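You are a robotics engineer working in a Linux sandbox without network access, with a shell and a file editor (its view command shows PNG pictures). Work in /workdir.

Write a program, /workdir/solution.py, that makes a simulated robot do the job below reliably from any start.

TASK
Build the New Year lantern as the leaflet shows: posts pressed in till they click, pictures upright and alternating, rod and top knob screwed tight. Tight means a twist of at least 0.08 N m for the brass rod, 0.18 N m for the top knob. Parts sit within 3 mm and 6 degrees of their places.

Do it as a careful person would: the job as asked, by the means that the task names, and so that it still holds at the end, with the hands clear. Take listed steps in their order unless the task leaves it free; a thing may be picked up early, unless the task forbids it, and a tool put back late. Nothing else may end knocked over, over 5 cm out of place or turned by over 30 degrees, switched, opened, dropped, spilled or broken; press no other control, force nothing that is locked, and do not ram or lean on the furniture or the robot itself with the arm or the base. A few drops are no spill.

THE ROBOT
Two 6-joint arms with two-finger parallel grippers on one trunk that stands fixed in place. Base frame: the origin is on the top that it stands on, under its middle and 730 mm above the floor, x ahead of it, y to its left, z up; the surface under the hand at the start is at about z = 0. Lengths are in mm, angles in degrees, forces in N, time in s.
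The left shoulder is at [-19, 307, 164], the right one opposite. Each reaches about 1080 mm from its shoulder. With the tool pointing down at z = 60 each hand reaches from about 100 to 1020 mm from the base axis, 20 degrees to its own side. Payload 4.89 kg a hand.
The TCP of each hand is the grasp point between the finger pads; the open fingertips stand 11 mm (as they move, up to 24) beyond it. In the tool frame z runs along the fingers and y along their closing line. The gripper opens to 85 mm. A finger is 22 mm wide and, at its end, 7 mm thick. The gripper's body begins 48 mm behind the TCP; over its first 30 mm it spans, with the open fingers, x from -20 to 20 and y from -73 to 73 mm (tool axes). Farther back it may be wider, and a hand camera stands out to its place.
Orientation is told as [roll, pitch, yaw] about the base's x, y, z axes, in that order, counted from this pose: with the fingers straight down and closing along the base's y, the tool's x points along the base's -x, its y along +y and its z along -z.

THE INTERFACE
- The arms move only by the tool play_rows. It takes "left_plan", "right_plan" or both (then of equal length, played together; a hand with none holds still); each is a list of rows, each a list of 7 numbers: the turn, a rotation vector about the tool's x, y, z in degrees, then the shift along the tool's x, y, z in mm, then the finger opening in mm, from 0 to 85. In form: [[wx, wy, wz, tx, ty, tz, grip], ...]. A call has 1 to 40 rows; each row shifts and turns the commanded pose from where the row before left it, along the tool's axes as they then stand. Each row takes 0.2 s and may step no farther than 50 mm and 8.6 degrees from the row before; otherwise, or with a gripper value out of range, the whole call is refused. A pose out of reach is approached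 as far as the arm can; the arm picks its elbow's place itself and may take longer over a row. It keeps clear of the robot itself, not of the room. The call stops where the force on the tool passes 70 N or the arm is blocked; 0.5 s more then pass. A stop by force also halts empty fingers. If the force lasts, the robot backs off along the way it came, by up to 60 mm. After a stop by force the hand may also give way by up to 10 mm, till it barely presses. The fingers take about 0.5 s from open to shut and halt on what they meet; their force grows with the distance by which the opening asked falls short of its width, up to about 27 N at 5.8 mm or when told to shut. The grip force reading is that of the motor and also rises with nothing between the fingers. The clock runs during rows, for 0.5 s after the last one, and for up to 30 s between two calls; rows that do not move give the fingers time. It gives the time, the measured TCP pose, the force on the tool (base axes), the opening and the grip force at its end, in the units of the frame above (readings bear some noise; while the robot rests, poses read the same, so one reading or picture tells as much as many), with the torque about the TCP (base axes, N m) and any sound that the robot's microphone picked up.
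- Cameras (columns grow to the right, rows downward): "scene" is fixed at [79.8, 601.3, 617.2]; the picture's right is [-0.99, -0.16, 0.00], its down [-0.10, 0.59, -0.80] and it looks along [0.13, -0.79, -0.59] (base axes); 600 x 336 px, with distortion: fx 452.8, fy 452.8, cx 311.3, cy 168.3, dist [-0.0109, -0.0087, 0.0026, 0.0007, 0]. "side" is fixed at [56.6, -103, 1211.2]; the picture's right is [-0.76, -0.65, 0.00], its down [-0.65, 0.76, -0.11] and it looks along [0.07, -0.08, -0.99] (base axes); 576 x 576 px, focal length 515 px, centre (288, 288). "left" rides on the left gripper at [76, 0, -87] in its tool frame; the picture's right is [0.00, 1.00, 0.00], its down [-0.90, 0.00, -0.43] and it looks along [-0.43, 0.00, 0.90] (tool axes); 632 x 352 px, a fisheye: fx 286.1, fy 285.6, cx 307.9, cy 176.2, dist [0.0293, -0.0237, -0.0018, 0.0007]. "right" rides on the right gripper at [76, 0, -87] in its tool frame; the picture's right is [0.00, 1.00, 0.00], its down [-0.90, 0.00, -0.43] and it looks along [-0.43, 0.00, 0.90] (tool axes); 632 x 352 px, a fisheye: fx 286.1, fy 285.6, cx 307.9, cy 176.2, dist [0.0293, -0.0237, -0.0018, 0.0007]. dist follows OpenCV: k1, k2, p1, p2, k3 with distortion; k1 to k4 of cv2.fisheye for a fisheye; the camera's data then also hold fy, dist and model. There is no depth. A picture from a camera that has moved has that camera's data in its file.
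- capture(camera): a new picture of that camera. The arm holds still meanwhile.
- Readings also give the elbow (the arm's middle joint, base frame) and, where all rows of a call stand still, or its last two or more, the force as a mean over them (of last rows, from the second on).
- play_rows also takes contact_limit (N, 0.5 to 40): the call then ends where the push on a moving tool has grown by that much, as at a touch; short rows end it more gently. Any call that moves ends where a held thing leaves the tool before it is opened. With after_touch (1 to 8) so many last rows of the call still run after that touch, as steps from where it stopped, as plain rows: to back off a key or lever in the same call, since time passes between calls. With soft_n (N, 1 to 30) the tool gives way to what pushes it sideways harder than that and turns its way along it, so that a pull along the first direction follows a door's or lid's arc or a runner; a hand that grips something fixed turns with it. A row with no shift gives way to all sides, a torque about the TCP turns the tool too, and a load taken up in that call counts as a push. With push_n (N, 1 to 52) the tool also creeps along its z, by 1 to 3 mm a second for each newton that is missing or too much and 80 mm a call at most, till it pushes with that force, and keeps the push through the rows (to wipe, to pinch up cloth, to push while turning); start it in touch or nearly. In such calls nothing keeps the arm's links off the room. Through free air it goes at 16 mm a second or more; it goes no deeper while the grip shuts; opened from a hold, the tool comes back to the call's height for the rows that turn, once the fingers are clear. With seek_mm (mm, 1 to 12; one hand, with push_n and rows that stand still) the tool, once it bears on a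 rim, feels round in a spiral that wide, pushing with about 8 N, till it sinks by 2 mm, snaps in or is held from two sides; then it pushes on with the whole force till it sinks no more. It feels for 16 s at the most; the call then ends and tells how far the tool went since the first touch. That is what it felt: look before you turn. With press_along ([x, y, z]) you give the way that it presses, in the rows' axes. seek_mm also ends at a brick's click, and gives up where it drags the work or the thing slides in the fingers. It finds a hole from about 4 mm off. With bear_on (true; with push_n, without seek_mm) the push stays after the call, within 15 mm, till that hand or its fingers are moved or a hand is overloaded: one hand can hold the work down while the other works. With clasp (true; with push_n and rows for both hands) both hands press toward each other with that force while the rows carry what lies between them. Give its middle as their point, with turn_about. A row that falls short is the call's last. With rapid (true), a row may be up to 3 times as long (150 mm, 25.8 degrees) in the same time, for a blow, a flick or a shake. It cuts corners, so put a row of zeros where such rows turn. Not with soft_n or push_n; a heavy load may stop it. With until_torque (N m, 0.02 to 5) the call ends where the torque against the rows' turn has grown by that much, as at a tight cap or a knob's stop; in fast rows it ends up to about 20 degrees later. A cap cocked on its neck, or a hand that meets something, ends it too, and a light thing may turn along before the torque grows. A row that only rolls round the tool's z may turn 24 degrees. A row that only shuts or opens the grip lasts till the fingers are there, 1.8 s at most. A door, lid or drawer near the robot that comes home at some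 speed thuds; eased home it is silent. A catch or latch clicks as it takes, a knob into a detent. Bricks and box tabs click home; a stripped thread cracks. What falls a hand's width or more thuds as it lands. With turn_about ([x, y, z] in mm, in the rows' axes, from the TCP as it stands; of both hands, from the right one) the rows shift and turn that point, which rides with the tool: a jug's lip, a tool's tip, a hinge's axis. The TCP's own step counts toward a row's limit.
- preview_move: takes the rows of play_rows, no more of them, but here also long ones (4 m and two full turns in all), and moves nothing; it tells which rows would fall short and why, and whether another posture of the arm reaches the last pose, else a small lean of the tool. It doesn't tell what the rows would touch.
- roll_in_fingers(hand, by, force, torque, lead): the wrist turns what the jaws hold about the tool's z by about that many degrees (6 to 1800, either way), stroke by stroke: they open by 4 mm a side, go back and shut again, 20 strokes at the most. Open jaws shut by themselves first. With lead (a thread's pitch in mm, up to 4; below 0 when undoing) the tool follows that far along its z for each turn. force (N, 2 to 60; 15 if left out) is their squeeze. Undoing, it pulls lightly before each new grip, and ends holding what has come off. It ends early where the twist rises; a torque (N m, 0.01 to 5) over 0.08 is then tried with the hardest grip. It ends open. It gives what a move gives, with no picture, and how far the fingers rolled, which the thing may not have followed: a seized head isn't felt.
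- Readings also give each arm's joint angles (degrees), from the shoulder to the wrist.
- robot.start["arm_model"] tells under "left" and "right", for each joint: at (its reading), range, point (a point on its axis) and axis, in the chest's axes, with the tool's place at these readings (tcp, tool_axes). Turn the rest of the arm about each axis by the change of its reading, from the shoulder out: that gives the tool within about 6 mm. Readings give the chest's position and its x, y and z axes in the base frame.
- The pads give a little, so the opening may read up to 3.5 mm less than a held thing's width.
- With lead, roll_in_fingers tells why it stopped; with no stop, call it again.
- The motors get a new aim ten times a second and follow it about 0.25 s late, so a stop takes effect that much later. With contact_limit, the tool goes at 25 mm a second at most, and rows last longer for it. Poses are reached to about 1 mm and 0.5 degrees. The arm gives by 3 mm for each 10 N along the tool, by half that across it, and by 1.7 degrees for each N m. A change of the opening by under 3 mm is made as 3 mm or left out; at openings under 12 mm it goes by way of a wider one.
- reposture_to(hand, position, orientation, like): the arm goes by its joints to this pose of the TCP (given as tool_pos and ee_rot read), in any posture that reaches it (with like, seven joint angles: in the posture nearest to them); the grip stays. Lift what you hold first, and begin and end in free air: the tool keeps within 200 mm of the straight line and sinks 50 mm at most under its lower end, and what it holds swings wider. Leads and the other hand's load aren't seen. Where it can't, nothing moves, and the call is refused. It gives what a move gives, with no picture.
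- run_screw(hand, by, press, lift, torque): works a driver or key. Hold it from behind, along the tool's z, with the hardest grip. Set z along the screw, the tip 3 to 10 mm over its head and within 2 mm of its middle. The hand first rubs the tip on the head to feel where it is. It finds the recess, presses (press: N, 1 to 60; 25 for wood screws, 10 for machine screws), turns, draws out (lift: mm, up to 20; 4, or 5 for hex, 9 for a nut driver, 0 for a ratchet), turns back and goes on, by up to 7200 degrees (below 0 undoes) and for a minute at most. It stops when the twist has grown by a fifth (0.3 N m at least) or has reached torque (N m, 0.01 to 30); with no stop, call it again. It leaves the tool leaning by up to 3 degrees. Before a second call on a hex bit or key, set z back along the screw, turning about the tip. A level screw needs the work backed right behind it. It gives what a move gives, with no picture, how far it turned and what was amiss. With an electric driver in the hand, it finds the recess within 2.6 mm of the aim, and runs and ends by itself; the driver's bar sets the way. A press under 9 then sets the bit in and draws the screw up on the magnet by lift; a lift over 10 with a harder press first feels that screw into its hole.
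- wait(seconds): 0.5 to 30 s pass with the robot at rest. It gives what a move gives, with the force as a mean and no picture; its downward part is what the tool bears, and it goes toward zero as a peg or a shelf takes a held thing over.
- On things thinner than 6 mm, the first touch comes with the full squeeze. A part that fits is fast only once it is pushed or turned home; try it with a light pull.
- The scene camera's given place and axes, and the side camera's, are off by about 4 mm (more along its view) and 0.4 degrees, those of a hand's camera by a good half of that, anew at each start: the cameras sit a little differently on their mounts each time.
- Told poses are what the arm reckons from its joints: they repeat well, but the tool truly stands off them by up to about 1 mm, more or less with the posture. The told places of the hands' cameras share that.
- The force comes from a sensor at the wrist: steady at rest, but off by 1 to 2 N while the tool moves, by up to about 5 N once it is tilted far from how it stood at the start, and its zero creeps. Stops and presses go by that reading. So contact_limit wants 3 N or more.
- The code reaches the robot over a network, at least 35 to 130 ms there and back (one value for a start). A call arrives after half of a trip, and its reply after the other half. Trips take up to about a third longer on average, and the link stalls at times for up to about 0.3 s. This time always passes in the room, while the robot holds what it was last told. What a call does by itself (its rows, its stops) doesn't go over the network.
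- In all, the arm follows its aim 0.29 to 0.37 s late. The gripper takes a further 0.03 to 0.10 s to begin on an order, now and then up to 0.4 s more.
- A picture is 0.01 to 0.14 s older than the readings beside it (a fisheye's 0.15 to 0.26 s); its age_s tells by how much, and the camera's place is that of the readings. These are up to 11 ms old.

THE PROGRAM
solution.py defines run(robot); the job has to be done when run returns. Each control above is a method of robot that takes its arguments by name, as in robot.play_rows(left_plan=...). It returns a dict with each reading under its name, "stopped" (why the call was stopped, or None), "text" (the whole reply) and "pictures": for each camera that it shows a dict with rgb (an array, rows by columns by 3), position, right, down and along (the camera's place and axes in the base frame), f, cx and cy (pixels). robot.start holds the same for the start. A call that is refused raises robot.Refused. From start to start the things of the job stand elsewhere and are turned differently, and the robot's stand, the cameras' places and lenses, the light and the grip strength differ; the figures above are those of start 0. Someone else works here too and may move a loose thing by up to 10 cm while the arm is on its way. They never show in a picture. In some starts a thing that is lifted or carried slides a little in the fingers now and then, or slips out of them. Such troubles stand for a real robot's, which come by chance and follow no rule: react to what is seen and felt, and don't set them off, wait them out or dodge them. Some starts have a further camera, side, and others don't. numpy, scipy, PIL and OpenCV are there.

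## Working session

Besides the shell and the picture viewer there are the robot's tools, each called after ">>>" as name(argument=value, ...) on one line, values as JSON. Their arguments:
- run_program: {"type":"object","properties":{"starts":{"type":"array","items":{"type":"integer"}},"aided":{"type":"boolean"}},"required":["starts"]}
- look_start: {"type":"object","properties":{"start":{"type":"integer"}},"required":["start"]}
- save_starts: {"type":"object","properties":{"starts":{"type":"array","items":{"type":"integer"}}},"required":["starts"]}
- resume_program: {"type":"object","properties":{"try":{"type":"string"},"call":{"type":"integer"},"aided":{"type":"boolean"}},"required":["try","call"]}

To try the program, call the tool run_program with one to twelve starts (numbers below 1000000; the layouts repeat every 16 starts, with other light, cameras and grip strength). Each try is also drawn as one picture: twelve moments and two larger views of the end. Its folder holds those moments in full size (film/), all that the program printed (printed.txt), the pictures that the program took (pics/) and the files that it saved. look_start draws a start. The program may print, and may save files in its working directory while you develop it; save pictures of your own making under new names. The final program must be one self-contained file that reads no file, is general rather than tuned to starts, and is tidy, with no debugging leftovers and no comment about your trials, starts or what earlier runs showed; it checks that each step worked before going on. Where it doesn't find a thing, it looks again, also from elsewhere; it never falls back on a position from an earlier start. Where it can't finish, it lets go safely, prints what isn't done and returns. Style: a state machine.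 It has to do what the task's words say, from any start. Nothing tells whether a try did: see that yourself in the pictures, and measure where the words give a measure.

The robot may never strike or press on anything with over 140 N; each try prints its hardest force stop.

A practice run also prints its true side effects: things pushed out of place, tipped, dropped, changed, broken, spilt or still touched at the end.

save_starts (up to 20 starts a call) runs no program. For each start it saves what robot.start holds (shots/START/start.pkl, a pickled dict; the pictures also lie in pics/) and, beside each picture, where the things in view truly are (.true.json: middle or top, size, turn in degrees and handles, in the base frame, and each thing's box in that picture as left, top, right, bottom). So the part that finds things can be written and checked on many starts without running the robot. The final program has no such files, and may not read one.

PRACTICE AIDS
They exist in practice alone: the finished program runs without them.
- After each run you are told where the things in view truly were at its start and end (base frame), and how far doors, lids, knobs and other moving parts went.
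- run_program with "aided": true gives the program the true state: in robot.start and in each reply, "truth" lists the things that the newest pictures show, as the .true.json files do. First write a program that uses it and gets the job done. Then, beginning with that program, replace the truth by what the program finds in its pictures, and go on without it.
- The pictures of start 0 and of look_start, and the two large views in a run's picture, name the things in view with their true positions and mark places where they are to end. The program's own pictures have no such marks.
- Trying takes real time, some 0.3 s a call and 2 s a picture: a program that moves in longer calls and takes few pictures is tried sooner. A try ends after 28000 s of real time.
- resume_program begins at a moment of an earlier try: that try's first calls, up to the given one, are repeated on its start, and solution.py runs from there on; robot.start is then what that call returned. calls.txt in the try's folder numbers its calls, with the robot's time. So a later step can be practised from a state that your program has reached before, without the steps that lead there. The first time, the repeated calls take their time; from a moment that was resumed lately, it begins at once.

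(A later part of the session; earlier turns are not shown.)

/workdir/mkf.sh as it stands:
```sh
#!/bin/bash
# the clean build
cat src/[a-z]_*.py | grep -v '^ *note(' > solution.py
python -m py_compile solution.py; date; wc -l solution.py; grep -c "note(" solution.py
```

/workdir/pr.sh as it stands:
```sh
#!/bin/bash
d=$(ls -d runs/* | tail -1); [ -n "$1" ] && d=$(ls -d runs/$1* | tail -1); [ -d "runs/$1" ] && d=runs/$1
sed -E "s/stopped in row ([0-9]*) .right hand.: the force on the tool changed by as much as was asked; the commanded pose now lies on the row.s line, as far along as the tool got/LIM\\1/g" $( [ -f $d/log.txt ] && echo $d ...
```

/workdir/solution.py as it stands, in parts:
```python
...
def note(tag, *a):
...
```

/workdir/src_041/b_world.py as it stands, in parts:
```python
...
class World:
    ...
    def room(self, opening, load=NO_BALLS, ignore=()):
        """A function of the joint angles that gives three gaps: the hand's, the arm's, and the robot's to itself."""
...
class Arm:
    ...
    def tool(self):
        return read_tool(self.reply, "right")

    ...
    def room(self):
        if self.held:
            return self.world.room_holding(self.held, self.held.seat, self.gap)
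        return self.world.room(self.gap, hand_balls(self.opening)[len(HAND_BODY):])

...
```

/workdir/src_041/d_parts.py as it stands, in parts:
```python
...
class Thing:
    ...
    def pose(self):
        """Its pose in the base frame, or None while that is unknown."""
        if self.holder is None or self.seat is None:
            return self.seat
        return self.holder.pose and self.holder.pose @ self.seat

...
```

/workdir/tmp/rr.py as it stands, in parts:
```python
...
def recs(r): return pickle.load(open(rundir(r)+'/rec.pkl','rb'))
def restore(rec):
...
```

>>> run_program(starts=[122,123,124,125,126,127,128,129,130,131,132,133], aided=true)

```text
start 122: the program ran to its end; ended at 1734 s after 506 calls; force stops 0; side effects: none; picture: runs/041_start122/film.png
truly, at the start (base frame, mm): lantern base middle [320.0, -655.0, 19.0], turned -158.0 degrees; light ring middle [32.0, -1041.0, 10.0], turned 113.0 degrees; shade tube middle [312.0, -208.0, 35.0], turned 109.0 degrees; lantern crown middle [410.0, -394.0, 5.0], turned 6.0 degrees; blossom pane middle [204.0, -293.0, 69.0], turned 2.0 degrees; blossom pane middle [205.0, -329.0, 69.0], turned 2.0 degrees; blossom pane middle [206.0, -365.0, 69.0], turned 2.0 degrees; bamboo pane middle [207.0, -401.0, 69.0], turned 2.0 degrees; bamboo pane middle [208.0, -437.0, 69.0], turned 2.0 degrees; bamboo pane middle [209.0, -473.0, 69.0], turned 2.0 degrees; lantern roof middle [402.0, -895.0, 28.0], turned -86.0 degrees; jade ring middle [180.0, -989.0, 5.0], turned 65.0 degrees; brass rod middle [123.0, -843.0, 92.0], turned -172.0 degrees; lantern post middle [84.0, -725.0, 69.0], turned -172.0 degrees; lantern post middle [90.0, -765.0, 69.0], turned -172.0 degrees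; lantern post middle [95.0, -805.0, 69.0], turned -172.0 degrees
truly, at the end (base frame, mm): lantern base middle [335.0, -682.0, 19.0], turned 81.0 degrees; shade tube middle [334.0, -681.0, 71.0], turned 41.0 degrees; lantern crown middle [335.0, -682.0, 121.0], turned -159.0 degrees; blossom pane middle [357.0, -738.0, 77.0], turned 21.0 degrees; blossom pane middle [275.0, -672.0, 77.0], turned -99.0 degrees; blossom pane middle [373.0, -634.0, 77.0], turned 141.0 degrees; bamboo pane middle [313.0, -625.0, 77.0], turned 21.0 degrees; bamboo pane middle [395.0, -691.0, 77.0], turned -99.0 degrees; bamboo pane middle [297.0, -728.0, 77.0], turned 141.0 degrees; lantern roof middle [335.0, -681.0, 154.0], turned 141.0 degrees; jade ring middle [335.0, -681.0, 187.0], turned -3.0 degrees; brass rod middle [335.0, -682.0, 114.0], turned 121.0 degrees; lantern post middle [270.0, -707.0, 74.0], turned 82.0 degrees; lantern post middle [346.0, -612.0, 74.0], turned 81.0 degrees; lantern post middle [281.0, -637.0, 74.0], turned 21.0 degrees; lantern post middle [400.0, -657.0, 74.0], turned 141.0 degrees
Trouble: the crown slipped out of the fingers.
Trouble: the arm did not get through.
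The lantern is built.

start 123: the program ran to its end; ended at 1367 s after 419 calls; force stops 0; side effects: none; picture: runs/041_start123/film.png
truly, at the start (base frame, mm): lantern base middle [303.0, -537.0, 19.0], turned -178.0 degrees; light ring middle [223.0, -975.0, 10.0], turned 176.0 degrees; shade tube middle [327.0, -167.0, 35.0], turned -85.0 degrees; lantern crown middle [353.0, -329.0, 5.0], turned 86.0 degrees; blossom pane middle [203.0, -190.0, 69.0], turned -6.0 degrees; blossom pane middle [199.0, -225.0, 69.0], turned -6.0 degrees; blossom pane middle [196.0, -261.0, 69.0], turned -6.0 degrees; bamboo pane middle [192.0, -297.0, 69.0], turned -6.0 degrees; bamboo pane middle [189.0, -333.0, 69.0], turned -6.0 degrees; bamboo pane middle [185.0, -369.0, 69.0], turned -6.0 degrees; lantern roof middle [407.0, -773.0, 28.0], turned 80.0 degrees; jade ring middle [297.0, -1018.0, 5.0], turned 34.0 degrees; brass rod middle [185.0, -804.0, 92.0], turned 170.0 degrees; lantern post middle [186.0, -680.0, 69.0], turned 170.0 degrees; lantern post middle [178.0, -720.0, 69.0], turned 170.0 degrees; lantern post middle [171.0, -759.0, 69.0], turned 170.0 degrees
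truly, at the end (base frame, mm): lantern base middle [404.0, -536.0, 19.0], turned 113.0 degrees; shade tube middle [403.0, -537.0, 71.0], turned -168.0 degrees; lantern crown middle [404.0, -537.0, 121.0], turned -67.0 degrees; blossom pane middle [348.0, -560.0, 77.0], turned -67.0 degrees; blossom pane middle [411.0, -476.0, 77.0], turned -7.0 degrees; blossom pane middle [452.0, -573.0, 77.0], turned -128.0 degrees; bamboo pane middle [460.0, -513.0, 77.0], turned -67.0 degrees; bamboo pane middle [397.0, -597.0, 77.0], turned -7.0 degrees; bamboo pane middle [356.0, -500.0, 77.0], turned -127.0 degrees; lantern roof middle [404.0, -537.0, 154.0], turned -7.0 degrees; jade ring middle [403.0, -536.0, 187.0], turned -3.0 degrees; lantern post middle [446.0, -480.0, 74.0], turned 173.0 degrees; lantern post middle [431.0, -601.0, 74.0], turned 68.0 degrees; lantern post middle [377.0, -472.0, 74.0], turned 69.0 degrees; lantern post middle [362.0, -592.0, 74.0], turned 113.0 degrees; lantern post middle [334.0, -528.0, 74.0], turned -8.0 degrees
The lantern is built.

start 124: the program ran to its end; ended at 1550 s after 476 calls; force stops 0; side effects: none; picture: runs/041_start124/film.png
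truly, at the start (base frame, mm): lantern base middle [278.0, -410.0, 19.0], turned 16.0 degrees; light ring middle [335.0, -829.0, 10.0], turned 162.0 degrees; shade tube middle [143.0, -162.0, 35.0], turned -77.0 degrees; lantern crown middle [414.0, -49.0, 5.0], turned 149.0 degrees; blossom pane middle [245.0, -93.0, 69.0], turned -4.0 degrees; blossom pane middle [242.0, -129.0, 69.0], turned -4.0 degrees; blossom pane middle [240.0, -165.0, 69.0], turned -4.0 degrees; bamboo pane middle [238.0, -201.0, 69.0], turned -4.0 degrees; bamboo pane middle [235.0, -237.0, 69.0], turned -4.0 degrees; bamboo pane middle [233.0, -273.0, 69.0], turned -4.0 degrees; lantern roof middle [420.0, -655.0, 28.0], turned -90.0 degrees; jade ring middle [107.0, -673.0, 5.0], turned -85.0 degrees; brass rod middle [222.0, -685.0, 92.0], turned 163.0 degrees; lantern post middle [236.0, -562.0, 69.0], turned 163.0 degrees; lantern post middle [225.0, -600.0, 69.0], turned 163.0 degrees; lantern post middle [213.0, -639.0, 69.0], turned 163.0 degrees
truly, at the end (base frame, mm): lantern base middle [393.0, -274.0, 19.0], turned 113.0 degrees; light ring middle [393.0, -274.0, 36.0], turned -101.0 degrees; shade tube middle [394.0, -274.0, 71.0], turned -145.0 degrees; lantern crown middle [394.0, -274.0, 121.0], turned 172.0 degrees; blossom pane middle [402.0, -213.0, 77.0], turned -8.0 degrees; blossom pane middle [441.0, -311.0, 77.0], turned 53.0 degrees; blossom pane middle [337.0, -297.0, 77.0], turned 113.0 degrees; bamboo pane middle [385.0, -334.0, 77.0], turned -7.0 degrees; bamboo pane middle [345.0, -237.0, 77.0], turned 53.0 degrees; bamboo pane middle [449.0, -250.0, 77.0], turned -68.0 degrees; lantern roof middle [393.0, -274.0, 154.0], turned -127.0 degrees; jade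 ring middle [393.0, -274.0, 187.0], turned -94.0 degrees; brass rod middle [393.0, -274.0, 114.0], turned 162.0 degrees; lantern post middle [366.0, -209.0, 74.0], turned 173.0 degrees; lantern post middle [462.0, -283.0, 74.0], turned 127.0 degrees; lantern post middle [350.0, -330.0, 74.0], turned 98.0 degrees
Trouble: the base is not where it was.
The lantern is built.

start 125: the program ran to its end; ended at 1415 s after 448 calls; force stops 0; side effects: none; picture: runs/041_start125/film.png
truly, at the start (base frame, mm): lantern base middle [320.0, -465.0, 19.0], turned -12.0 degrees; light ring middle [100.0, -815.0, 10.0], turned 152.0 degrees; shade tube middle [67.0, -210.0, 35.0], turned -100.0 degrees; lantern crown middle [499.0, -240.0, 5.0], turned -8.0 degrees; blossom pane middle [225.0, -130.0, 69.0], turned 0.0 degrees; blossom pane middle [225.0, -166.0, 69.0], turned 0.0 degrees; blossom pane middle [225.0, -202.0, 69.0], turned 0.0 degrees; bamboo pane middle [225.0, -238.0, 69.0], turned 0.0 degrees; bamboo pane middle [225.0, -274.0, 69.0], turned 0.0 degrees; bamboo pane middle [225.0, -310.0, 69.0], turned 0.0 degrees; lantern roof middle [443.0, -690.0, 28.0], turned -92.0 degrees; jade ring middle [89.0, -684.0, 5.0], turned -33.0 degrees; brass rod middle [244.0, -779.0, 92.0], turned 176.0 degrees; lantern post middle [231.0, -656.0, 69.0], turned 176.0 degrees; lantern post middle [228.0, -695.0, 69.0], turned 176.0 degrees; lantern post middle [225.0, -735.0, 69.0], turned 176.0 degrees
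truly, at the end (base frame, mm): lantern base middle [429.0, -453.0, 19.0], turned -148.0 degrees; light ring middle [429.0, -453.0, 36.0], turned 169.0 degrees; shade tube middle [429.0, -453.0, 71.0], turned 106.0 degrees; lantern crown middle [429.0, -453.0, 121.0], turned 32.0 degrees; blossom pane middle [369.0, -455.0, 77.0], turned -88.0 degrees; blossom pane middle [457.0, -399.0, 77.0], turned -28.0 degrees; blossom pane middle [461.0, -505.0, 77.0], turned -148.0 degrees; bamboo pane middle [397.0, -401.0, 77.0], turned 32.0 degrees; bamboo pane middle [400.0, -506.0, 77.0], turned -28.0 degrees; bamboo pane middle [490.0, -451.0, 77.0], turned 92.0 degrees; lantern roof middle [429.0, -453.0, 154.0], turned -148.0 degrees; jade ring middle [429.0, -453.0, 187.0], turned -81.0 degrees; brass rod middle [429.0, -453.0, 114.0], turned 147.0 degrees; lantern post middle [491.0, -486.0, 74.0], turned -148.0 degrees; lantern post middle [367.0, -420.0, 74.0], turned 77.0 degrees; lantern post middle [370.0, -490.0, 74.0], turned 78.0 degrees
The lantern is built.

start 126: the program ran to its end; ended at 1376 s after 434 calls; force stops 0; side effects: none; picture: runs/041_start126/film.png
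truly, at the start (base frame, mm): lantern base middle [293.0, -459.0, 19.0], turned -81.0 degrees; light ring middle [361.0, -908.0, 10.0], turned -54.0 degrees; shade tube middle [141.0, -269.0, 35.0], turned 98.0 degrees; lantern crown middle [383.0, -73.0, 5.0], turned 99.0 degrees; blossom pane middle [227.0, -138.0, 69.0], turned 2.0 degrees; blossom pane middle [228.0, -174.0, 69.0], turned 2.0 degrees; blossom pane middle [230.0, -210.0, 69.0], turned 2.0 degrees; bamboo pane middle [231.0, -246.0, 69.0], turned 2.0 degrees; bamboo pane middle [232.0, -282.0, 69.0], turned 2.0 degrees; bamboo pane middle [233.0, -318.0, 69.0], turned 2.0 degrees; lantern roof middle [420.0, -705.0, 28.0], turned -90.0 degrees; jade ring middle [248.0, -811.0, 5.0], turned -152.0 degrees; brass rod middle [258.0, -741.0, 92.0], turned -174.0 degrees; lantern post middle [222.0, -622.0, 69.0], turned -174.0 degrees; lantern post middle [226.0, -662.0, 69.0], turned -174.0 degrees; lantern post middle [231.0, -701.0, 69.0], turned -174.0 degrees
truly, at the end (base frame, mm): lantern base middle [396.0, -288.0, 19.0], turned 159.0 degrees; light ring middle [396.0, -288.0, 36.0], turned -165.0 degrees; shade tube middle [396.0, -287.0, 71.0], turned 33.0 degrees; lantern crown middle [395.0, -288.0, 121.0], turned 99.0 degrees; blossom pane middle [417.0, -231.0, 77.0], turned -21.0 degrees; blossom pane middle [434.0, -335.0, 77.0], turned 40.0 degrees; blossom pane middle [336.0, -297.0, 77.0], turned 99.0 degrees; bamboo pane middle [375.0, -345.0, 77.0], turned -21.0 degrees; bamboo pane middle [357.0, -241.0, 77.0], turned 39.0 degrees; bamboo pane middle [456.0, -279.0, 77.0], turned -81.0 degrees; lantern roof middle [396.0, -288.0, 154.0], turned -141.0 degrees; jade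 ring middle [396.0, -287.0, 187.0], turned 143.0 degrees; brass rod middle [396.0, -288.0, 114.0], turned -176.0 degrees; lantern post middle [384.0, -219.0, 74.0], turned -139.0 degrees; lantern post middle [407.0, -357.0, 74.0], turned 84.0 degrees; lantern post middle [341.0, -332.0, 74.0], turned 100.0 degrees
Trouble: the blossom pane slipped out of the fingers.
The lantern is built.

start 127: the program ran to its end; ended at 1335 s after 393 calls; force stops 0; side effects: none; picture: runs/041_start127/film.png
truly, at the start (base frame, mm): lantern base middle [405.0, -464.0, 19.0], turned 155.0 degrees; light ring middle [506.0, -870.0, 10.0], turned -63.0 degrees; shade tube middle [286.0, -74.0, 35.0], turned -109.0 degrees; lantern crown middle [442.0, -239.0, 5.0], turned -88.0 degrees; blossom pane middle [181.0, -135.0, 69.0], turned 5.0 degrees; blossom pane middle [184.0, -171.0, 69.0], turned 5.0 degrees; blossom pane middle [188.0, -207.0, 69.0], turned 5.0 degrees; bamboo pane middle [191.0, -242.0, 69.0], turned 5.0 degrees; bamboo pane middle [194.0, -278.0, 69.0], turned 5.0 degrees; bamboo pane middle [197.0, -314.0, 69.0], turned 5.0 degrees; lantern roof middle [421.0, -707.0, 28.0], turned -91.0 degrees; jade ring middle [351.0, -909.0, 5.0], turned 136.0 degrees; brass rod middle [148.0, -732.0, 92.0], turned 150.0 degrees; lantern post middle [190.0, -615.0, 69.0], turned 150.0 degrees; lantern post middle [170.0, -650.0, 69.0], turned 150.0 degrees; lantern post middle [150.0, -685.0, 69.0], turned 150.0 degrees
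truly, at the end (base frame, mm): lantern base middle [403.0, -462.0, 19.0], turned 148.0 degrees; light ring middle [402.0, -462.0, 36.0], turned 25.0 degrees; shade tube middle [403.0, -462.0, 71.0], turned 157.0 degrees; lantern crown middle [403.0, -462.0, 121.0], turned 147.0 degrees; blossom pane middle [436.0, -411.0, 77.0], turned 147.0 degrees; blossom pane middle [342.0, -460.0, 77.0], turned -92.0 degrees; blossom pane middle [431.0, -516.0, 77.0], turned 28.0 degrees; bamboo pane middle [370.0, -513.0, 77.0], turned -33.0 degrees; bamboo pane middle [375.0, -408.0, 77.0], turned 27.0 degrees; bamboo pane middle [463.0, -465.0, 77.0], turned -93.0 degrees; lantern roof middle [402.0, -462.0, 154.0], turned -153.0 degrees; jade ring middle [403.0, -462.0, 187.0], turned 103.0 degrees; brass rod middle [403.0, -462.0, 114.0], turned 157.0 degrees; lantern post middle [462.0, -500.0, 74.0], turned 177.0 degrees; lantern post middle [344.0, -424.0, 74.0], turned 73.0 degrees; lantern post middle [341.0, -494.0, 74.0], turned 73.0 degrees
The lantern is built.

start 128: the program ran to its end; ended at 1473 s after 432 calls; force stops 0; side effects: none; picture: runs/041_start128/film.png
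truly, at the start (base frame, mm): lantern base middle [122.0, -184.0, 19.0], turned -47.0 degrees; light ring middle [448.0, -590.0, 10.0], turned -169.0 degrees; shade tube middle [398.0, 117.0, 35.0], turned -174.0 degrees; lantern crown middle [388.0, -148.0, 5.0], turned -35.0 degrees; blossom pane middle [166.0, 166.0, 69.0], turned 34.0 degrees; blossom pane middle [187.0, 136.0, 69.0], turned 34.0 degrees; blossom pane middle [207.0, 106.0, 69.0], turned 34.0 degrees; bamboo pane middle [227.0, 77.0, 69.0], turned 34.0 degrees; bamboo pane middle [248.0, 47.0, 69.0], turned 34.0 degrees; bamboo pane middle [268.0, 17.0, 69.0], turned 34.0 degrees; lantern roof middle [416.0, -399.0, 28.0], turned -89.0 degrees; jade ring middle [210.0, -594.0, 5.0], turned -27.0 degrees; brass rod middle [247.0, -509.0, 92.0], turned 172.0 degrees; lantern post middle [242.0, -385.0, 69.0], turned 172.0 degrees; lantern post middle [237.0, -425.0, 69.0], turned 172.0 degrees; lantern post middle [231.0, -464.0, 69.0], turned 172.0 degrees
truly, at the end (base frame, mm): lantern base middle [587.0, -539.0, 19.0], turned 72.0 degrees; light ring middle [587.0, -539.0, 36.0], turned 173.0 degrees; shade tube middle [587.0, -540.0, 71.0], turned 47.0 degrees; lantern crown middle [587.0, -539.0, 121.0], turned -168.0 degrees; blossom pane middle [529.0, -520.0, 77.0], turned -108.0 degrees; blossom pane middle [600.0, -598.0, 77.0], turned -168.0 degrees; blossom pane middle [632.0, -499.0, 77.0], turned -48.0 degrees; bamboo pane middle [542.0, -580.0, 77.0], turned -48.0 degrees; bamboo pane middle [645.0, -557.0, 77.0], turned -108.0 degrees; bamboo pane middle [574.0, -480.0, 77.0], turned 12.0 degrees; lantern roof middle [587.0, -539.0, 154.0], turned -168.0 degrees; jade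 ring middle [587.0, -539.0, 187.0], turned -137.0 degrees; brass rod middle [586.0, -539.0, 114.0], turned 147.0 degrees; lantern post middle [634.0, -591.0, 74.0], turned -93.0 degrees; lantern post middle [655.0, -524.0, 74.0], turned -33.0 degrees; lantern post middle [565.0, -606.0, 74.0], turned 178.0 degrees
The lantern is built.

start 129: the program ran to its end; ended at 1547 s after 496 calls; force stops 0; side effects: none; picture: runs/041_start129/film.png
truly, at the start (base frame, mm): lantern base middle [378.0, -373.0, 19.0], turned 102.0 degrees; light ring middle [361.0, -788.0, 10.0], turned -98.0 degrees; shade tube middle [191.0, -41.0, 35.0], turned 0.0 degrees; lantern crown middle [405.0, 0.0, 5.0], turned -49.0 degrees; blossom pane middle [150.0, -109.0, 69.0], turned 1.0 degrees; blossom pane middle [150.0, -145.0, 69.0], turned 1.0 degrees; blossom pane middle [151.0, -181.0, 69.0], turned 1.0 degrees; bamboo pane middle [151.0, -217.0, 69.0], turned 1.0 degrees; bamboo pane middle [153.0, -251.0, 69.0], turned 1.0 degrees; bamboo pane middle [236.0, -290.0, 29.0], turned -180.0 degrees; lantern roof middle [428.0, -627.0, 28.0], turned -89.0 degrees; jade ring middle [112.0, -766.0, 5.0], turned -8.0 degrees; brass rod middle [172.0, -697.0, 92.0], turned 168.0 degrees; lantern post middle [174.0, -573.0, 69.0], turned 168.0 degrees; lantern post middle [166.0, -612.0, 69.0], turned 168.0 degrees; lantern post middle [158.0, -652.0, 69.0], turned 168.0 degrees
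truly, at the end (base frame, mm): lantern base middle [417.0, -358.0, 19.0], turned 41.0 degrees; light ring middle [417.0, -357.0, 36.0], turned -13.0 degrees; shade tube middle [417.0, -358.0, 71.0], turned -80.0 degrees; lantern crown middle [418.0, -357.0, 121.0], turned 101.0 degrees; blossom pane middle [397.0, -415.0, 77.0], turned -19.0 degrees; blossom pane middle [378.0, -311.0, 77.0], turned 40.0 degrees; blossom pane middle [477.0, -347.0, 77.0], turned -79.0 degrees; bamboo pane middle [457.0, -404.0, 77.0], turned 41.0 degrees; bamboo pane middle [437.0, -301.0, 77.0], turned -19.0 degrees; bamboo pane middle [358.0, -369.0, 77.0], turned 100.0 degrees; lantern roof middle [418.0, -357.0, 154.0], turned -139.0 degrees; jade ring middle [418.0, -358.0, 187.0], turned -28.0 degrees; brass rod middle [417.0, -358.0, 114.0], turned 152.0 degrees; lantern post middle [483.0, -381.0, 74.0], turned 70.0 degrees; lantern post middle [405.0, -289.0, 74.0], turned 86.0 degrees; lantern post middle [430.0, -427.0, 74.0], turned 84.0 degrees
Trouble: the rod slipped out of the fingers.
Trouble: the bamboo pane is not where it was.
The lantern is built.

start 130: the program ran to its end; ended at 1352 s after 398 calls; force stops 0; side effects: none; picture: runs/041_start130/film.png
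truly, at the start (base frame, mm): lantern base middle [359.0, -442.0, 19.0], turned -12.0 degrees; light ring middle [366.0, -871.0, 10.0], turned 89.0 degrees; shade tube middle [145.0, -237.0, 35.0], turned 46.0 degrees; lantern crown middle [475.0, -148.0, 5.0], turned -7.0 degrees; blossom pane middle [271.0, -91.0, 69.0], turned 3.0 degrees; blossom pane middle [273.0, -127.0, 69.0], turned 3.0 degrees; blossom pane middle [274.0, -162.0, 69.0], turned 3.0 degrees; bamboo pane middle [276.0, -198.0, 69.0], turned 3.0 degrees; bamboo pane middle [277.0, -234.0, 69.0], turned 3.0 degrees; bamboo pane middle [279.0, -270.0, 69.0], turned 3.0 degrees; lantern roof middle [415.0, -657.0, 28.0], turned -180.0 degrees; jade ring middle [159.0, -602.0, 5.0], turned -76.0 degrees; brass rod middle [243.0, -752.0, 92.0], turned 180.0 degrees; lantern post middle [222.0, -630.0, 69.0], turned 180.0 degrees; lantern post middle [222.0, -670.0, 69.0], turned 180.0 degrees; lantern post middle [221.0, -710.0, 69.0], turned 180.0 degrees
truly, at the end (base frame, mm): lantern base middle [421.0, -466.0, 19.0], turned -134.0 degrees; shade tube middle [420.0, -465.0, 71.0], turned -117.0 degrees; lantern crown middle [421.0, -466.0, 121.0], turned 166.0 degrees; blossom pane middle [436.0, -407.0, 77.0], turned -14.0 degrees; blossom pane middle [363.0, -482.0, 77.0], turned -74.0 degrees; blossom pane middle [465.0, -508.0, 77.0], turned -134.0 degrees; bamboo pane middle [406.0, -524.0, 77.0], turned -14.0 degrees; bamboo pane middle [378.0, -424.0, 77.0], turned 46.0 degrees; bamboo pane middle [479.0, -449.0, 77.0], turned 106.0 degrees; lantern roof middle [421.0, -466.0, 154.0], turned 106.0 degrees; jade ring middle [421.0, -466.0, 187.0], turned 134.0 degrees; brass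 rod middle [421.0, -466.0, 114.0], turned 159.0 degrees; lantern post middle [373.0, -516.0, 74.0], turned 166.0 degrees; lantern post middle [353.0, -449.0, 74.0], turned 58.0 degrees; lantern post middle [470.0, -415.0, 74.0], turned 91.0 degrees; lantern post middle [402.0, -398.0, 74.0], turned 30.0 degrees
The lantern is built.

start 131: the program ran to its end; ended at 1426 s after 415 calls; force stops 0; side effects: none; picture: runs/041_start131/film.png
truly, at the start (base frame, mm): lantern base middle [264.0, -413.0, 19.0], turned -171.0 degrees; light ring middle [339.0, -870.0, 10.0], turned -13.0 degrees; shade tube middle [49.0, -107.0, 35.0], turned -117.0 degrees; lantern crown middle [433.0, -149.0, 5.0], turned -24.0 degrees; blossom pane middle [189.0, -69.0, 69.0], turned 12.0 degrees; blossom pane middle [196.0, -104.0, 69.0], turned 12.0 degrees; blossom pane middle [204.0, -139.0, 69.0], turned 12.0 degrees; bamboo pane middle [212.0, -174.0, 69.0], turned 12.0 degrees; bamboo pane middle [219.0, -210.0, 69.0], turned 12.0 degrees; bamboo pane middle [227.0, -245.0, 69.0], turned 12.0 degrees; lantern roof middle [427.0, -689.0, 28.0], turned -89.0 degrees; jade ring middle [200.0, -860.0, 5.0], turned 71.0 degrees; brass rod middle [195.0, -745.0, 92.0], turned 157.0 degrees; lantern post middle [224.0, -624.0, 69.0], turned 157.0 degrees; lantern post middle [208.0, -661.0, 69.0], turned 157.0 degrees; lantern post middle [192.0, -698.0, 69.0], turned 157.0 degrees
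truly, at the end (base frame, mm): lantern base middle [417.0, -360.0, 19.0], turned 4.0 degrees; light ring middle [417.0, -359.0, 36.0], turned -128.0 degrees; shade tube middle [417.0, -360.0, 71.0], turned -157.0 degrees; lantern crown middle [418.0, -359.0, 121.0], turned -176.0 degrees; blossom pane middle [413.0, -299.0, 77.0], turned 4.0 degrees; blossom pane middle [368.0, -394.0, 77.0], turned -56.0 degrees; blossom pane middle [473.0, -386.0, 77.0], turned 64.0 degrees; bamboo pane middle [422.0, -420.0, 77.0], turned 5.0 degrees; bamboo pane middle [468.0, -325.0, 77.0], turned -55.0 degrees; bamboo pane middle [363.0, -333.0, 77.0], turned 64.0 degrees; lantern roof middle [418.0, -360.0, 154.0], turned -175.0 degrees; jade ring middle [418.0, -360.0, 187.0], turned 58.0 degrees; brass rod middle [417.0, -359.0, 114.0], turned -180.0 degrees; lantern post middle [487.0, -354.0, 74.0], turned 140.0 degrees; lantern post middle [387.0, -423.0, 74.0], turned 109.0 degrees; lantern post middle [348.0, -365.0, 74.0], turned 80.0 degrees
The lantern is built.

start 132: the program ran to its end; ended at 1535 s after 480 calls; force stops 0; side effects: none; picture: runs/041_start132/film.png
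truly, at the start (base frame, mm): lantern base middle [254.0, -370.0, 19.0], turned 79.0 degrees; light ring middle [229.0, -815.0, 10.0], turned -167.0 degrees; shade tube middle [67.0, -286.0, 35.0], turned 54.0 degrees; lantern crown middle [374.0, -108.0, 5.0], turned 176.0 degrees; blossom pane middle [218.0, -34.0, 69.0], turned 1.0 degrees; blossom pane middle [219.0, -70.0, 69.0], turned 1.0 degrees; blossom pane middle [219.0, -106.0, 69.0], turned 1.0 degrees; bamboo pane middle [220.0, -142.0, 69.0], turned 1.0 degrees; bamboo pane middle [221.0, -178.0, 69.0], turned 1.0 degrees; bamboo pane middle [221.0, -214.0, 69.0], turned 1.0 degrees; lantern roof middle [420.0, -605.0, 28.0], turned -90.0 degrees; jade ring middle [353.0, -762.0, 5.0], turned 73.0 degrees; brass rod middle [256.0, -644.0, 92.0], turned -178.0 degrees; lantern post middle [229.0, -523.0, 69.0], turned -178.0 degrees; lantern post middle [231.0, -563.0, 69.0], turned -178.0 degrees; lantern post middle [232.0, -603.0, 69.0], turned -178.0 degrees
truly, at the end (base frame, mm): lantern base middle [409.0, -311.0, 19.0], turned -108.0 degrees; light ring middle [408.0, -312.0, 36.0], turned 130.0 degrees; shade tube middle [408.0, -312.0, 71.0], turned -94.0 degrees; lantern crown middle [409.0, -311.0, 121.0], turned 12.0 degrees; blossom pane middle [396.0, -252.0, 77.0], turned 11.0 degrees; blossom pane middle [364.0, -352.0, 77.0], turned -48.0 degrees; blossom pane middle [467.0, -330.0, 77.0], turned 72.0 degrees; bamboo pane middle [421.0, -371.0, 77.0], turned 12.0 degrees; bamboo pane middle [454.0, -270.0, 77.0], turned 132.0 degrees; bamboo pane middle [351.0, -292.0, 77.0], turned 72.0 degrees; lantern roof middle [409.0, -311.0, 154.0], turned -168.0 degrees; jade ring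 middle [409.0, -310.0, 187.0], turned 63.0 degrees; brass rod middle [409.0, -311.0, 114.0], turned -173.0 degrees; lantern post middle [387.0, -378.0, 74.0], turned 87.0 degrees; lantern post middle [477.0, -297.0, 74.0], turned 87.0 degrees; lantern post middle [340.0, -326.0, 74.0], turned 87.0 degrees
Trouble: the bamboo pane slipped out of the fingers.
Trouble: the top knob slipped out of the fingers.
The lantern is built.

start 133: the program ran to its end; ended at 1506 s after 453 calls; force stops 0; side effects: none; picture: runs/041_start133/film.png
truly, at the start (base frame, mm): lantern base middle [294.0, -530.0, 19.0], turned -10.0 degrees; light ring middle [229.0, -952.0, 10.0], turned -7.0 degrees; shade tube middle [69.0, -171.0, 35.0], turned -102.0 degrees; lantern crown middle [507.0, -210.0, 5.0], turned -42.0 degrees; blossom pane middle [231.0, -151.0, 69.0], turned -5.0 degrees; blossom pane middle [227.0, -187.0, 69.0], turned -5.0 degrees; blossom pane middle [224.0, -223.0, 69.0], turned -5.0 degrees; bamboo pane middle [221.0, -259.0, 69.0], turned -5.0 degrees; bamboo pane middle [217.0, -295.0, 69.0], turned -5.0 degrees; bamboo pane middle [214.0, -331.0, 69.0], turned -5.0 degrees; lantern roof middle [391.0, -758.0, 28.0], turned -96.0 degrees; jade ring middle [478.0, -942.0, 5.0], turned 12.0 degrees; brass rod middle [150.0, -810.0, 92.0], turned -179.0 degrees; lantern post middle [127.0, -688.0, 69.0], turned -179.0 degrees; lantern post middle [128.0, -728.0, 69.0], turned -179.0 degrees; lantern post middle [128.0, -768.0, 69.0], turned -179.0 degrees
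truly, at the end (base frame, mm): lantern base middle [407.0, -528.0, 19.0], turned -169.0 degrees; light ring middle [407.0, -528.0, 36.0], turned 109.0 degrees; shade tube middle [407.0, -527.0, 71.0], turned 178.0 degrees; lantern crown middle [407.0, -528.0, 121.0], turned 11.0 degrees; blossom pane middle [361.0, -568.0, 77.0], turned -50.0 degrees; blossom pane middle [396.0, -469.0, 77.0], turned 11.0 degrees; bamboo pane middle [419.0, -588.0, 77.0], turned 11.0 degrees; lantern roof middle [407.0, -529.0, 154.0], turned -169.0 degrees; jade ring middle [406.0, -528.0, 187.0], turned -17.0 degrees; brass rod middle [407.0, -528.0, 114.0], turned 106.0 degrees; lantern post middle [452.0, -582.0, 74.0], turned 160.0 degrees; lantern post middle [476.0, -516.0, 74.0], turned 56.0 degrees; lantern post middle [338.0, -541.0, 74.0], turned 40.0 degrees; lantern post middle [361.0, -475.0, 74.0], turned 146.0 degrees; lantern post middle [430.0, -462.0, 74.0], turned 85.0 degrees; lantern post middle [384.0, -594.0, 74.0], turned 86.0 degrees
Trouble: the top knob has not been seen.
The lantern is built.
```

```bash
cd /workdir; for s in 122 123 124 125 126 127 128 129 130 131 132 133; do echo "== $s: lowers $(grep -c '  lower' runs/041_start$s/log.txt) presses $(grep -c '] press' runs/041_start$s/log.txt) NO $(grep -c ' NO q' runs/041_start$s/log.txt) snaps $(grep -c 'heard: snap' runs/041_start$s/log.txt) other-sounds $(grep 'heard' runs/041_start$s/log.txt | grep -v snap | sed 's/.*heard: //' | sort | uniq -c | tr '\n' ' ') tight $(grep -c 'torque asked for' runs/041_start$s/log.txt)"; grep ' NO q' runs/041_start$s/log.txt | cut -c1-150; done; ./pr.sh 041_start122 170 | grep -B7 -A5 "did not get through"; ./pr.sh 041_start133 170 | grep -A16 "Trouble"; ./pr.sh 041_start133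 220 | sed -n 3p
```

```text
== 122: lowers 33 presses 4 NO 0 snaps 6 other-sounds  tight 2
== 123: lowers 33 presses 2 NO 0 snaps 6 other-sounds  tight 2
== 124: lowers 39 presses 2 NO 1 snaps 6 other-sounds  tight 2
[50 137s]   see base NO q 0.16 tone 0.69 moved [ 1.6 12.3 -0.5] 0.2 err [-13.2 -55.3  -1. ] yaw 0 tilt 0.0/0
== 125: lowers 40 presses 3 NO 0 snaps 6 other-sounds  tight 2
== 126: lowers 33 presses 4 NO 0 snaps 6 other-sounds  tight 2
== 127: lowers 29 presses 2 NO 0 snaps 6 other-sounds  tight 2
== 128: lowers 34 presses 3 NO 0 snaps 6 other-sounds  tight 2
== 129: lowers 41 presses 3 NO 1 snaps 6 other-sounds  tight 2
[330 988s]   see bamboo pane NO q 0.47 tone 0.0 moved [-3.  -5.5  0. ] -0.0 err [ 30.8 -24.9  -0. ] yaw 0 tilt 0.3/3
== 130: lowers 34 presses 4 NO 0 snaps 6 other-sounds  tight 2
== 131: lowers 34 presses 4 NO 0 snaps 6 other-sounds  tight 2
== 132: lowers 44 presses 3 NO 0 snaps 6 other-sounds  tight 2
== 133: lowers 34 presses 3 NO 0 snaps 6 other-sounds  tight 2
[463 1551s]   grasp rack gap 63.9 F [0.  1.8 1.4] off [ 0.3 -0.1 -0.4]
[467 1560s]   see rack ok q 0.59 tone 0.87 moved [ 3.  -3.4  0. ] 0.3 
[467 1560s] tidy cpu 226
[469 1594s]   see rack ok q 0.64 tone 0.76 moved [-2.4  3.7  0. ] -0.2 
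[472 1601s]   grasp rack gap 63.9 F [-1.3  0.6  1.2] off [ 0.  -0.4 -0.2]
[476 1607s]   see rack ok q 0.61 tone 0.7 moved [-0.2  0.9  0. ] -0.0 
[476 1607s] tidy cpu 255
[477 1636s] Trouble: the arm did not get through
[477 1636s] recover cpu 281
[477 1636s] resume cpu 281
[477 1636s] tidy cpu 281
[479 1663s]   see rack ok q 0.69 tone 0.78 moved [-5.5 10.1  0. ] -0.0 
[482 1669s]   grasp rack gap 63.9 F [-2.8  0.5  8.9] off [ 0.  -0.3  0.1]
[395 1218s] Trouble: the top knob has not been seen
[395 1218s] recover cpu 217
[395 1218s] search cpu 217
[405 1248s]   cand top knob 0.82 q 0.73 tone 0.6 at [  66.6 -788.1    8.2] z [0. 0. 1.] 
[405 1248s]   cand top knob 0.82 q 0.65 tone 0.49 at [  69.4 -788.    14. ] z [0. 0. 1.] 
[405 1248s]   cand top knob 0.69 q 0.44 tone 0.74 at [199.5 298.8  33.6] z [-0.8 -0.2  0.5] 
[411 1266s]   cand top knob 1.62 q 0.89 tone 1.0 at [  69. -787.   14.] z [0. 0. 1.] 
[411 1266s]   cand top knob 0.93 q 0.35 tone 0.84 at [  69.6 -787.    13.7] z [-1.   0.1  0. ] 
[411 1266s]   cand top knob 0.91 q 0.35 tone 0.85 at [  69.6 -787.1   13.7] z [-1.  0.  0.] 
[411 1266s] resume cpu 222
[411 1266s] next_step cpu 222
[411 1266s] fetch cpu 223
[411 1266s]   move top knob [  69. -787.    0.] z [  0.   0. -10.] to [ 408.2 -528.8  199.4] z [  0.   0. -10.] merit 1.30 w 28
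[413 1276s]   see top knob ok q 0.92 tone 1.0 moved [-0.1  0.1  0. ] 0.0 
[416 1282s]   grasp top knob gap 27.3 F [ 0.  -0.4  0.4] off [ 0.1  0.1 -0. ]
[417 1284s] bring cpu 223
[419 1290s]   see top knob ok q 0.68 tone 0.84 moved [ 0.2 -0.2 -0.1] -0.0 
[26 58s]   stock roof 394,-758 0.68; crown 510,-206 0.88; base 294,-530 0.70; rack 222,-238 0.34; stand 150,-750 0.43; shade 70,-170 0.62; light 230,-958 0.57; jade  482,-946 0.71; top k 66,-786 0.34
```

View /workdir/runs/041_start133/film.png

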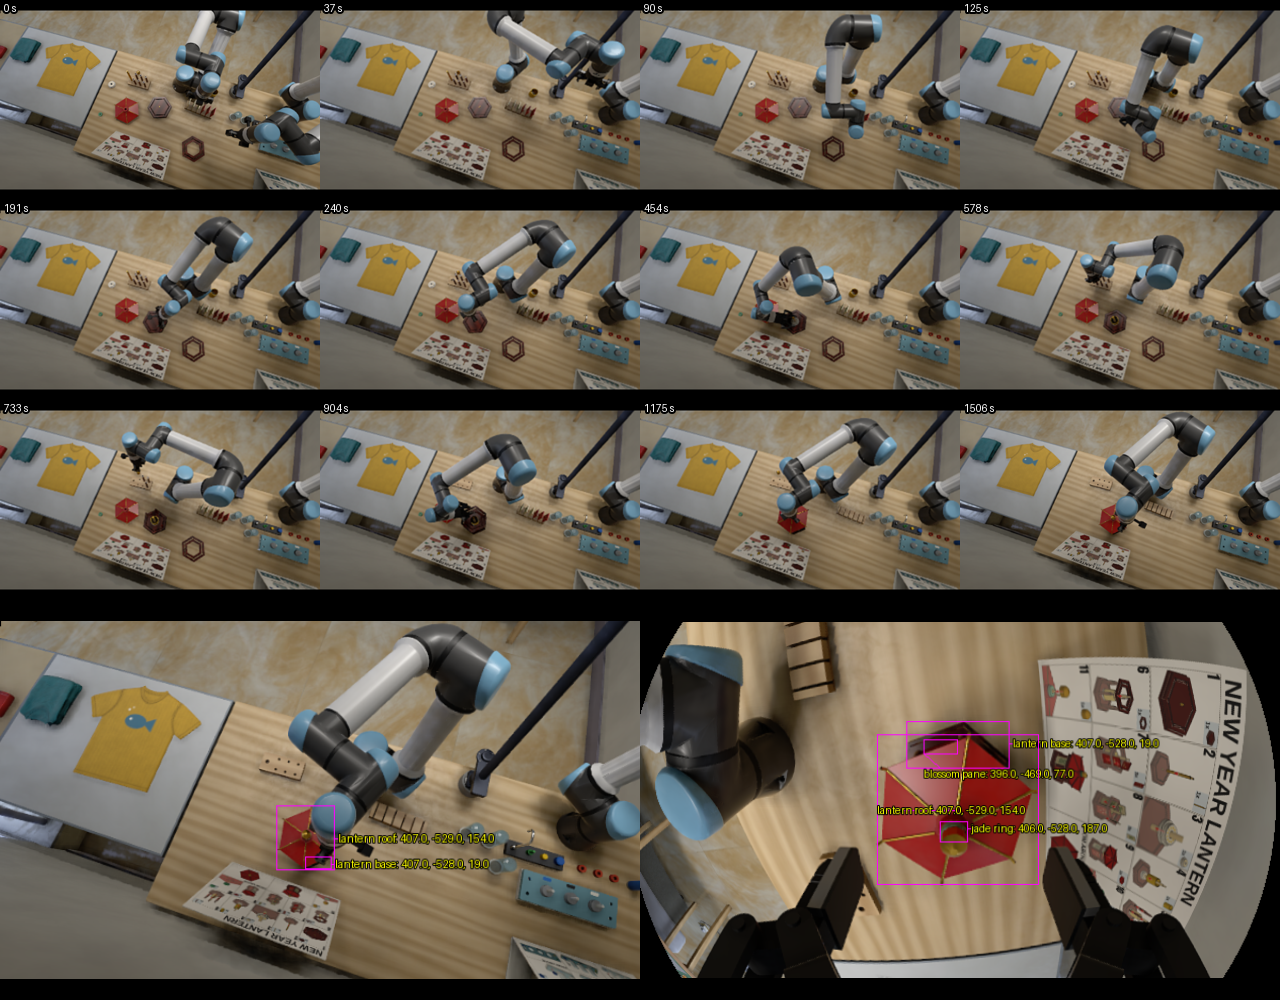

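```bash
cd /workdir; grep -c "check .* pane True" runs/041_start133/log.txt; ./pr.sh 041_start122 170 | tail -32; python - <<'E'
import sys; sys.argv=['x']
exec(open('/workdir/tmp/rr.py').read())
np.set_printoptions(precision=1,suppress=True,linewidth=200)
R=recs('041_start122')
for x in R:
    if x['calls']>=460 and x['thing'] is None:
        job=restore(x); print(x['calls'],x['state'],'q',x['q'],'tool',job.arm.tool.p,job.arm.tool.R[:,2],'rack',job.rack.pose.p,round(job.rack.pose.yaw),'room',job.arm.room()(x['q']))
print({k.kind.name:(v.p,v.yaw) for k,v in job.homes.items()})
E
```

```text
6
[449 1454s] tidy cpu 163
[451 1491s]   see rack ok q 0.60 tone 0.87 moved [0.6 0.1 0. ] -0.2 
[454 1498s]   grasp rack gap 63.9 F [-2.   1.7  2.2] off [0.4 0.  0.1]
[458 1507s]   see rack ok q 0.62 tone 0.99 moved [-0.4  1.   0. ] -0.3 
[458 1507s] tidy cpu 196
[460 1544s]   see rack ok q 0.59 tone 0.89 moved [12.  -6.4  0. ] 0.3 
[463 1551s]   grasp rack gap 63.9 F [0.  1.8 1.4] off [ 0.3 -0.1 -0.4]
[467 1560s]   see rack ok q 0.59 tone 0.87 moved [ 3.  -3.4  0. ] 0.3 
[467 1560s] tidy cpu 226
[469 1594s]   see rack ok q 0.64 tone 0.76 moved [-2.4  3.7  0. ] -0.2 
[472 1601s]   grasp rack gap 63.9 F [-1.3  0.6  1.2] off [ 0.  -0.4 -0.2]
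[476 1607s]   see rack ok q 0.61 tone 0.7 moved [-0.2  0.9  0. ] -0.0 
[476 1607s] tidy cpu 255
[477 1636s] Trouble: the arm did not get through
[477 1636s] recover cpu 281
[477 1636s] resume cpu 281
[477 1636s] tidy cpu 281
[479 1663s]   see rack ok q 0.69 tone 0.78 moved [-5.5 10.1  0. ] -0.0 
[482 1669s]   grasp rack gap 63.9 F [-2.8  0.5  8.9] off [ 0.  -0.3  0.1]
[486 1674s]   see rack ok q 0.77 tone 0.81 moved [-0.  -0.3  0. ] 0.2 
[486 1674s] tidy cpu 306
[488 1697s]   see rack ok q 0.75 tone 0.77 moved [ 0.2 -0.7  0. ] -0.1 
[491 1704s]   grasp rack gap 63.9 F [-1.3  0.5  2.7] off [ 0.1 -0.   0.1]
[495 1709s]   see rack ok q 0.67 tone 0.79 moved [-0.   0.6  0. ] 0.2 
[495 1709s] tidy cpu 327
[497 1715s]   see rack ok q 0.52 tone 0.81 moved [-1.8 14.   0. ] -0.1 
[500 1722s]   grasp rack gap 63.9 F [1.7 0.9 2.2] off [ 0.2  0.1 -0. ]
[504 1727s]   see rack ok q 0.52 tone 0.84 moved [ 0.9 -0.8  0. ] -0.4 
[504 1727s] tidy cpu 328
[504 1727s] finish cpu 328
runs/041_start122
506 1733.5 s capture
467 tidy q [-50.3 -22.9   0.  145.1  97.7  85.5   9.9] tool [ 278.  -443.    85.5] [-0.2  0.4 -0.9] rack [ 279.2 -443.1    0. ] 29 room [42.2 68.7 26.4]
476 tidy q [ -48.1  -32.     0.   149.1   92.9   84.2 -168.1] tool [ 255.8 -400.9   85.2] [-0.2  0.4 -0.9] rack [ 254.2 -397.3    0. ] 29 room [42.  60.9 20.7]
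477 recover q [ -49.   -28.8    0.   147.6   94.5   84.5 -126.3] tool [ 264.2 -415.1   86.7] [-0.2  0.4 -0.9] rack [ 254.2 -397.3    0. ] 29 room [29.6 60.8  7.9]
477 resume q [ -49.   -28.8    0.   147.6   94.5   84.5 -126.3] tool [ 264.2 -415.1   86.7] [-0.2  0.4 -0.9] rack [ 254.2 -397.3    0. ] 29 room [29.6 60.8  7.9]
477 tidy q [ -49.   -28.8    0.   147.6   94.5   84.5 -126.3] tool [ 264.2 -415.1   86.7] [-0.2  0.4 -0.9] rack [ 254.2 -397.3    0. ] 29 room [29.6 60.8  7.9]
486 tidy q [ -55.1  -31.7    0.   148.8   93.2   83.3 -165.2] tool [ 261.2 -425.    86.4] [-0.1  0.4 -0.9] rack [ 248.8 -387.2    0. ] 19 room [38.1 62.3 24.6]
495 tidy q [ -67.9  -33.     0.   149.3   91.8   85.  -168.6] tool [ 245.5 -464.9   86. ] [-0.1  0.4 -0.9] rack [ 233.  -389.8    0. ] 10 room [ 9.5 60.4 16.1]
504 tidy q [ 39.5 -17.    0.  148.5 109.  123.7 -53.3] tool [ 202.6 -302.9   86.2] [ 0.1 -0.6 -0.8] rack [ 216.6 -379.5    0. ] 9 room [13.5 58.1 54.6]
504 finish q [ 39.5 -17.    0.  148.5 109.  123.7 -53.3] tool [ 202.6 -302.9   86.2] [ 0.1 -0.6 -0.8] rack [ 216.6 -379.5    0. ] 9 room [13.5 58.1 54.6]
{'rack': (array([ 206.3, -382.5,    0. ]), 1.5147829081097743)}
```

```bash
cd /workdir; ls; ./mkf.sh; grep -c "note(" solution.py; wc -l solution.py; awk 'length>120' solution.py | wc -l; python -c "import solution"; ls runs 2>/dev/null | tail
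```

```text
__pycache__
ex
lib0.py
log.txt
mk.sh
mk2.sh
mk3.sh
mkf.sh
mkr.sh
pics
pr.sh
runs
shots
solution.py
src
src_032
src_034
src_035
src_036
src_037
src_039
src_040
src_041
src_old
start0
tmp
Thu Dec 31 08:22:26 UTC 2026
2624 solution.py
0
0
2624 solution.py
0
041_start124
041_start125
041_start126
041_start127
041_start128
041_start129
041_start130
041_start131
041_start132
041_start133
```

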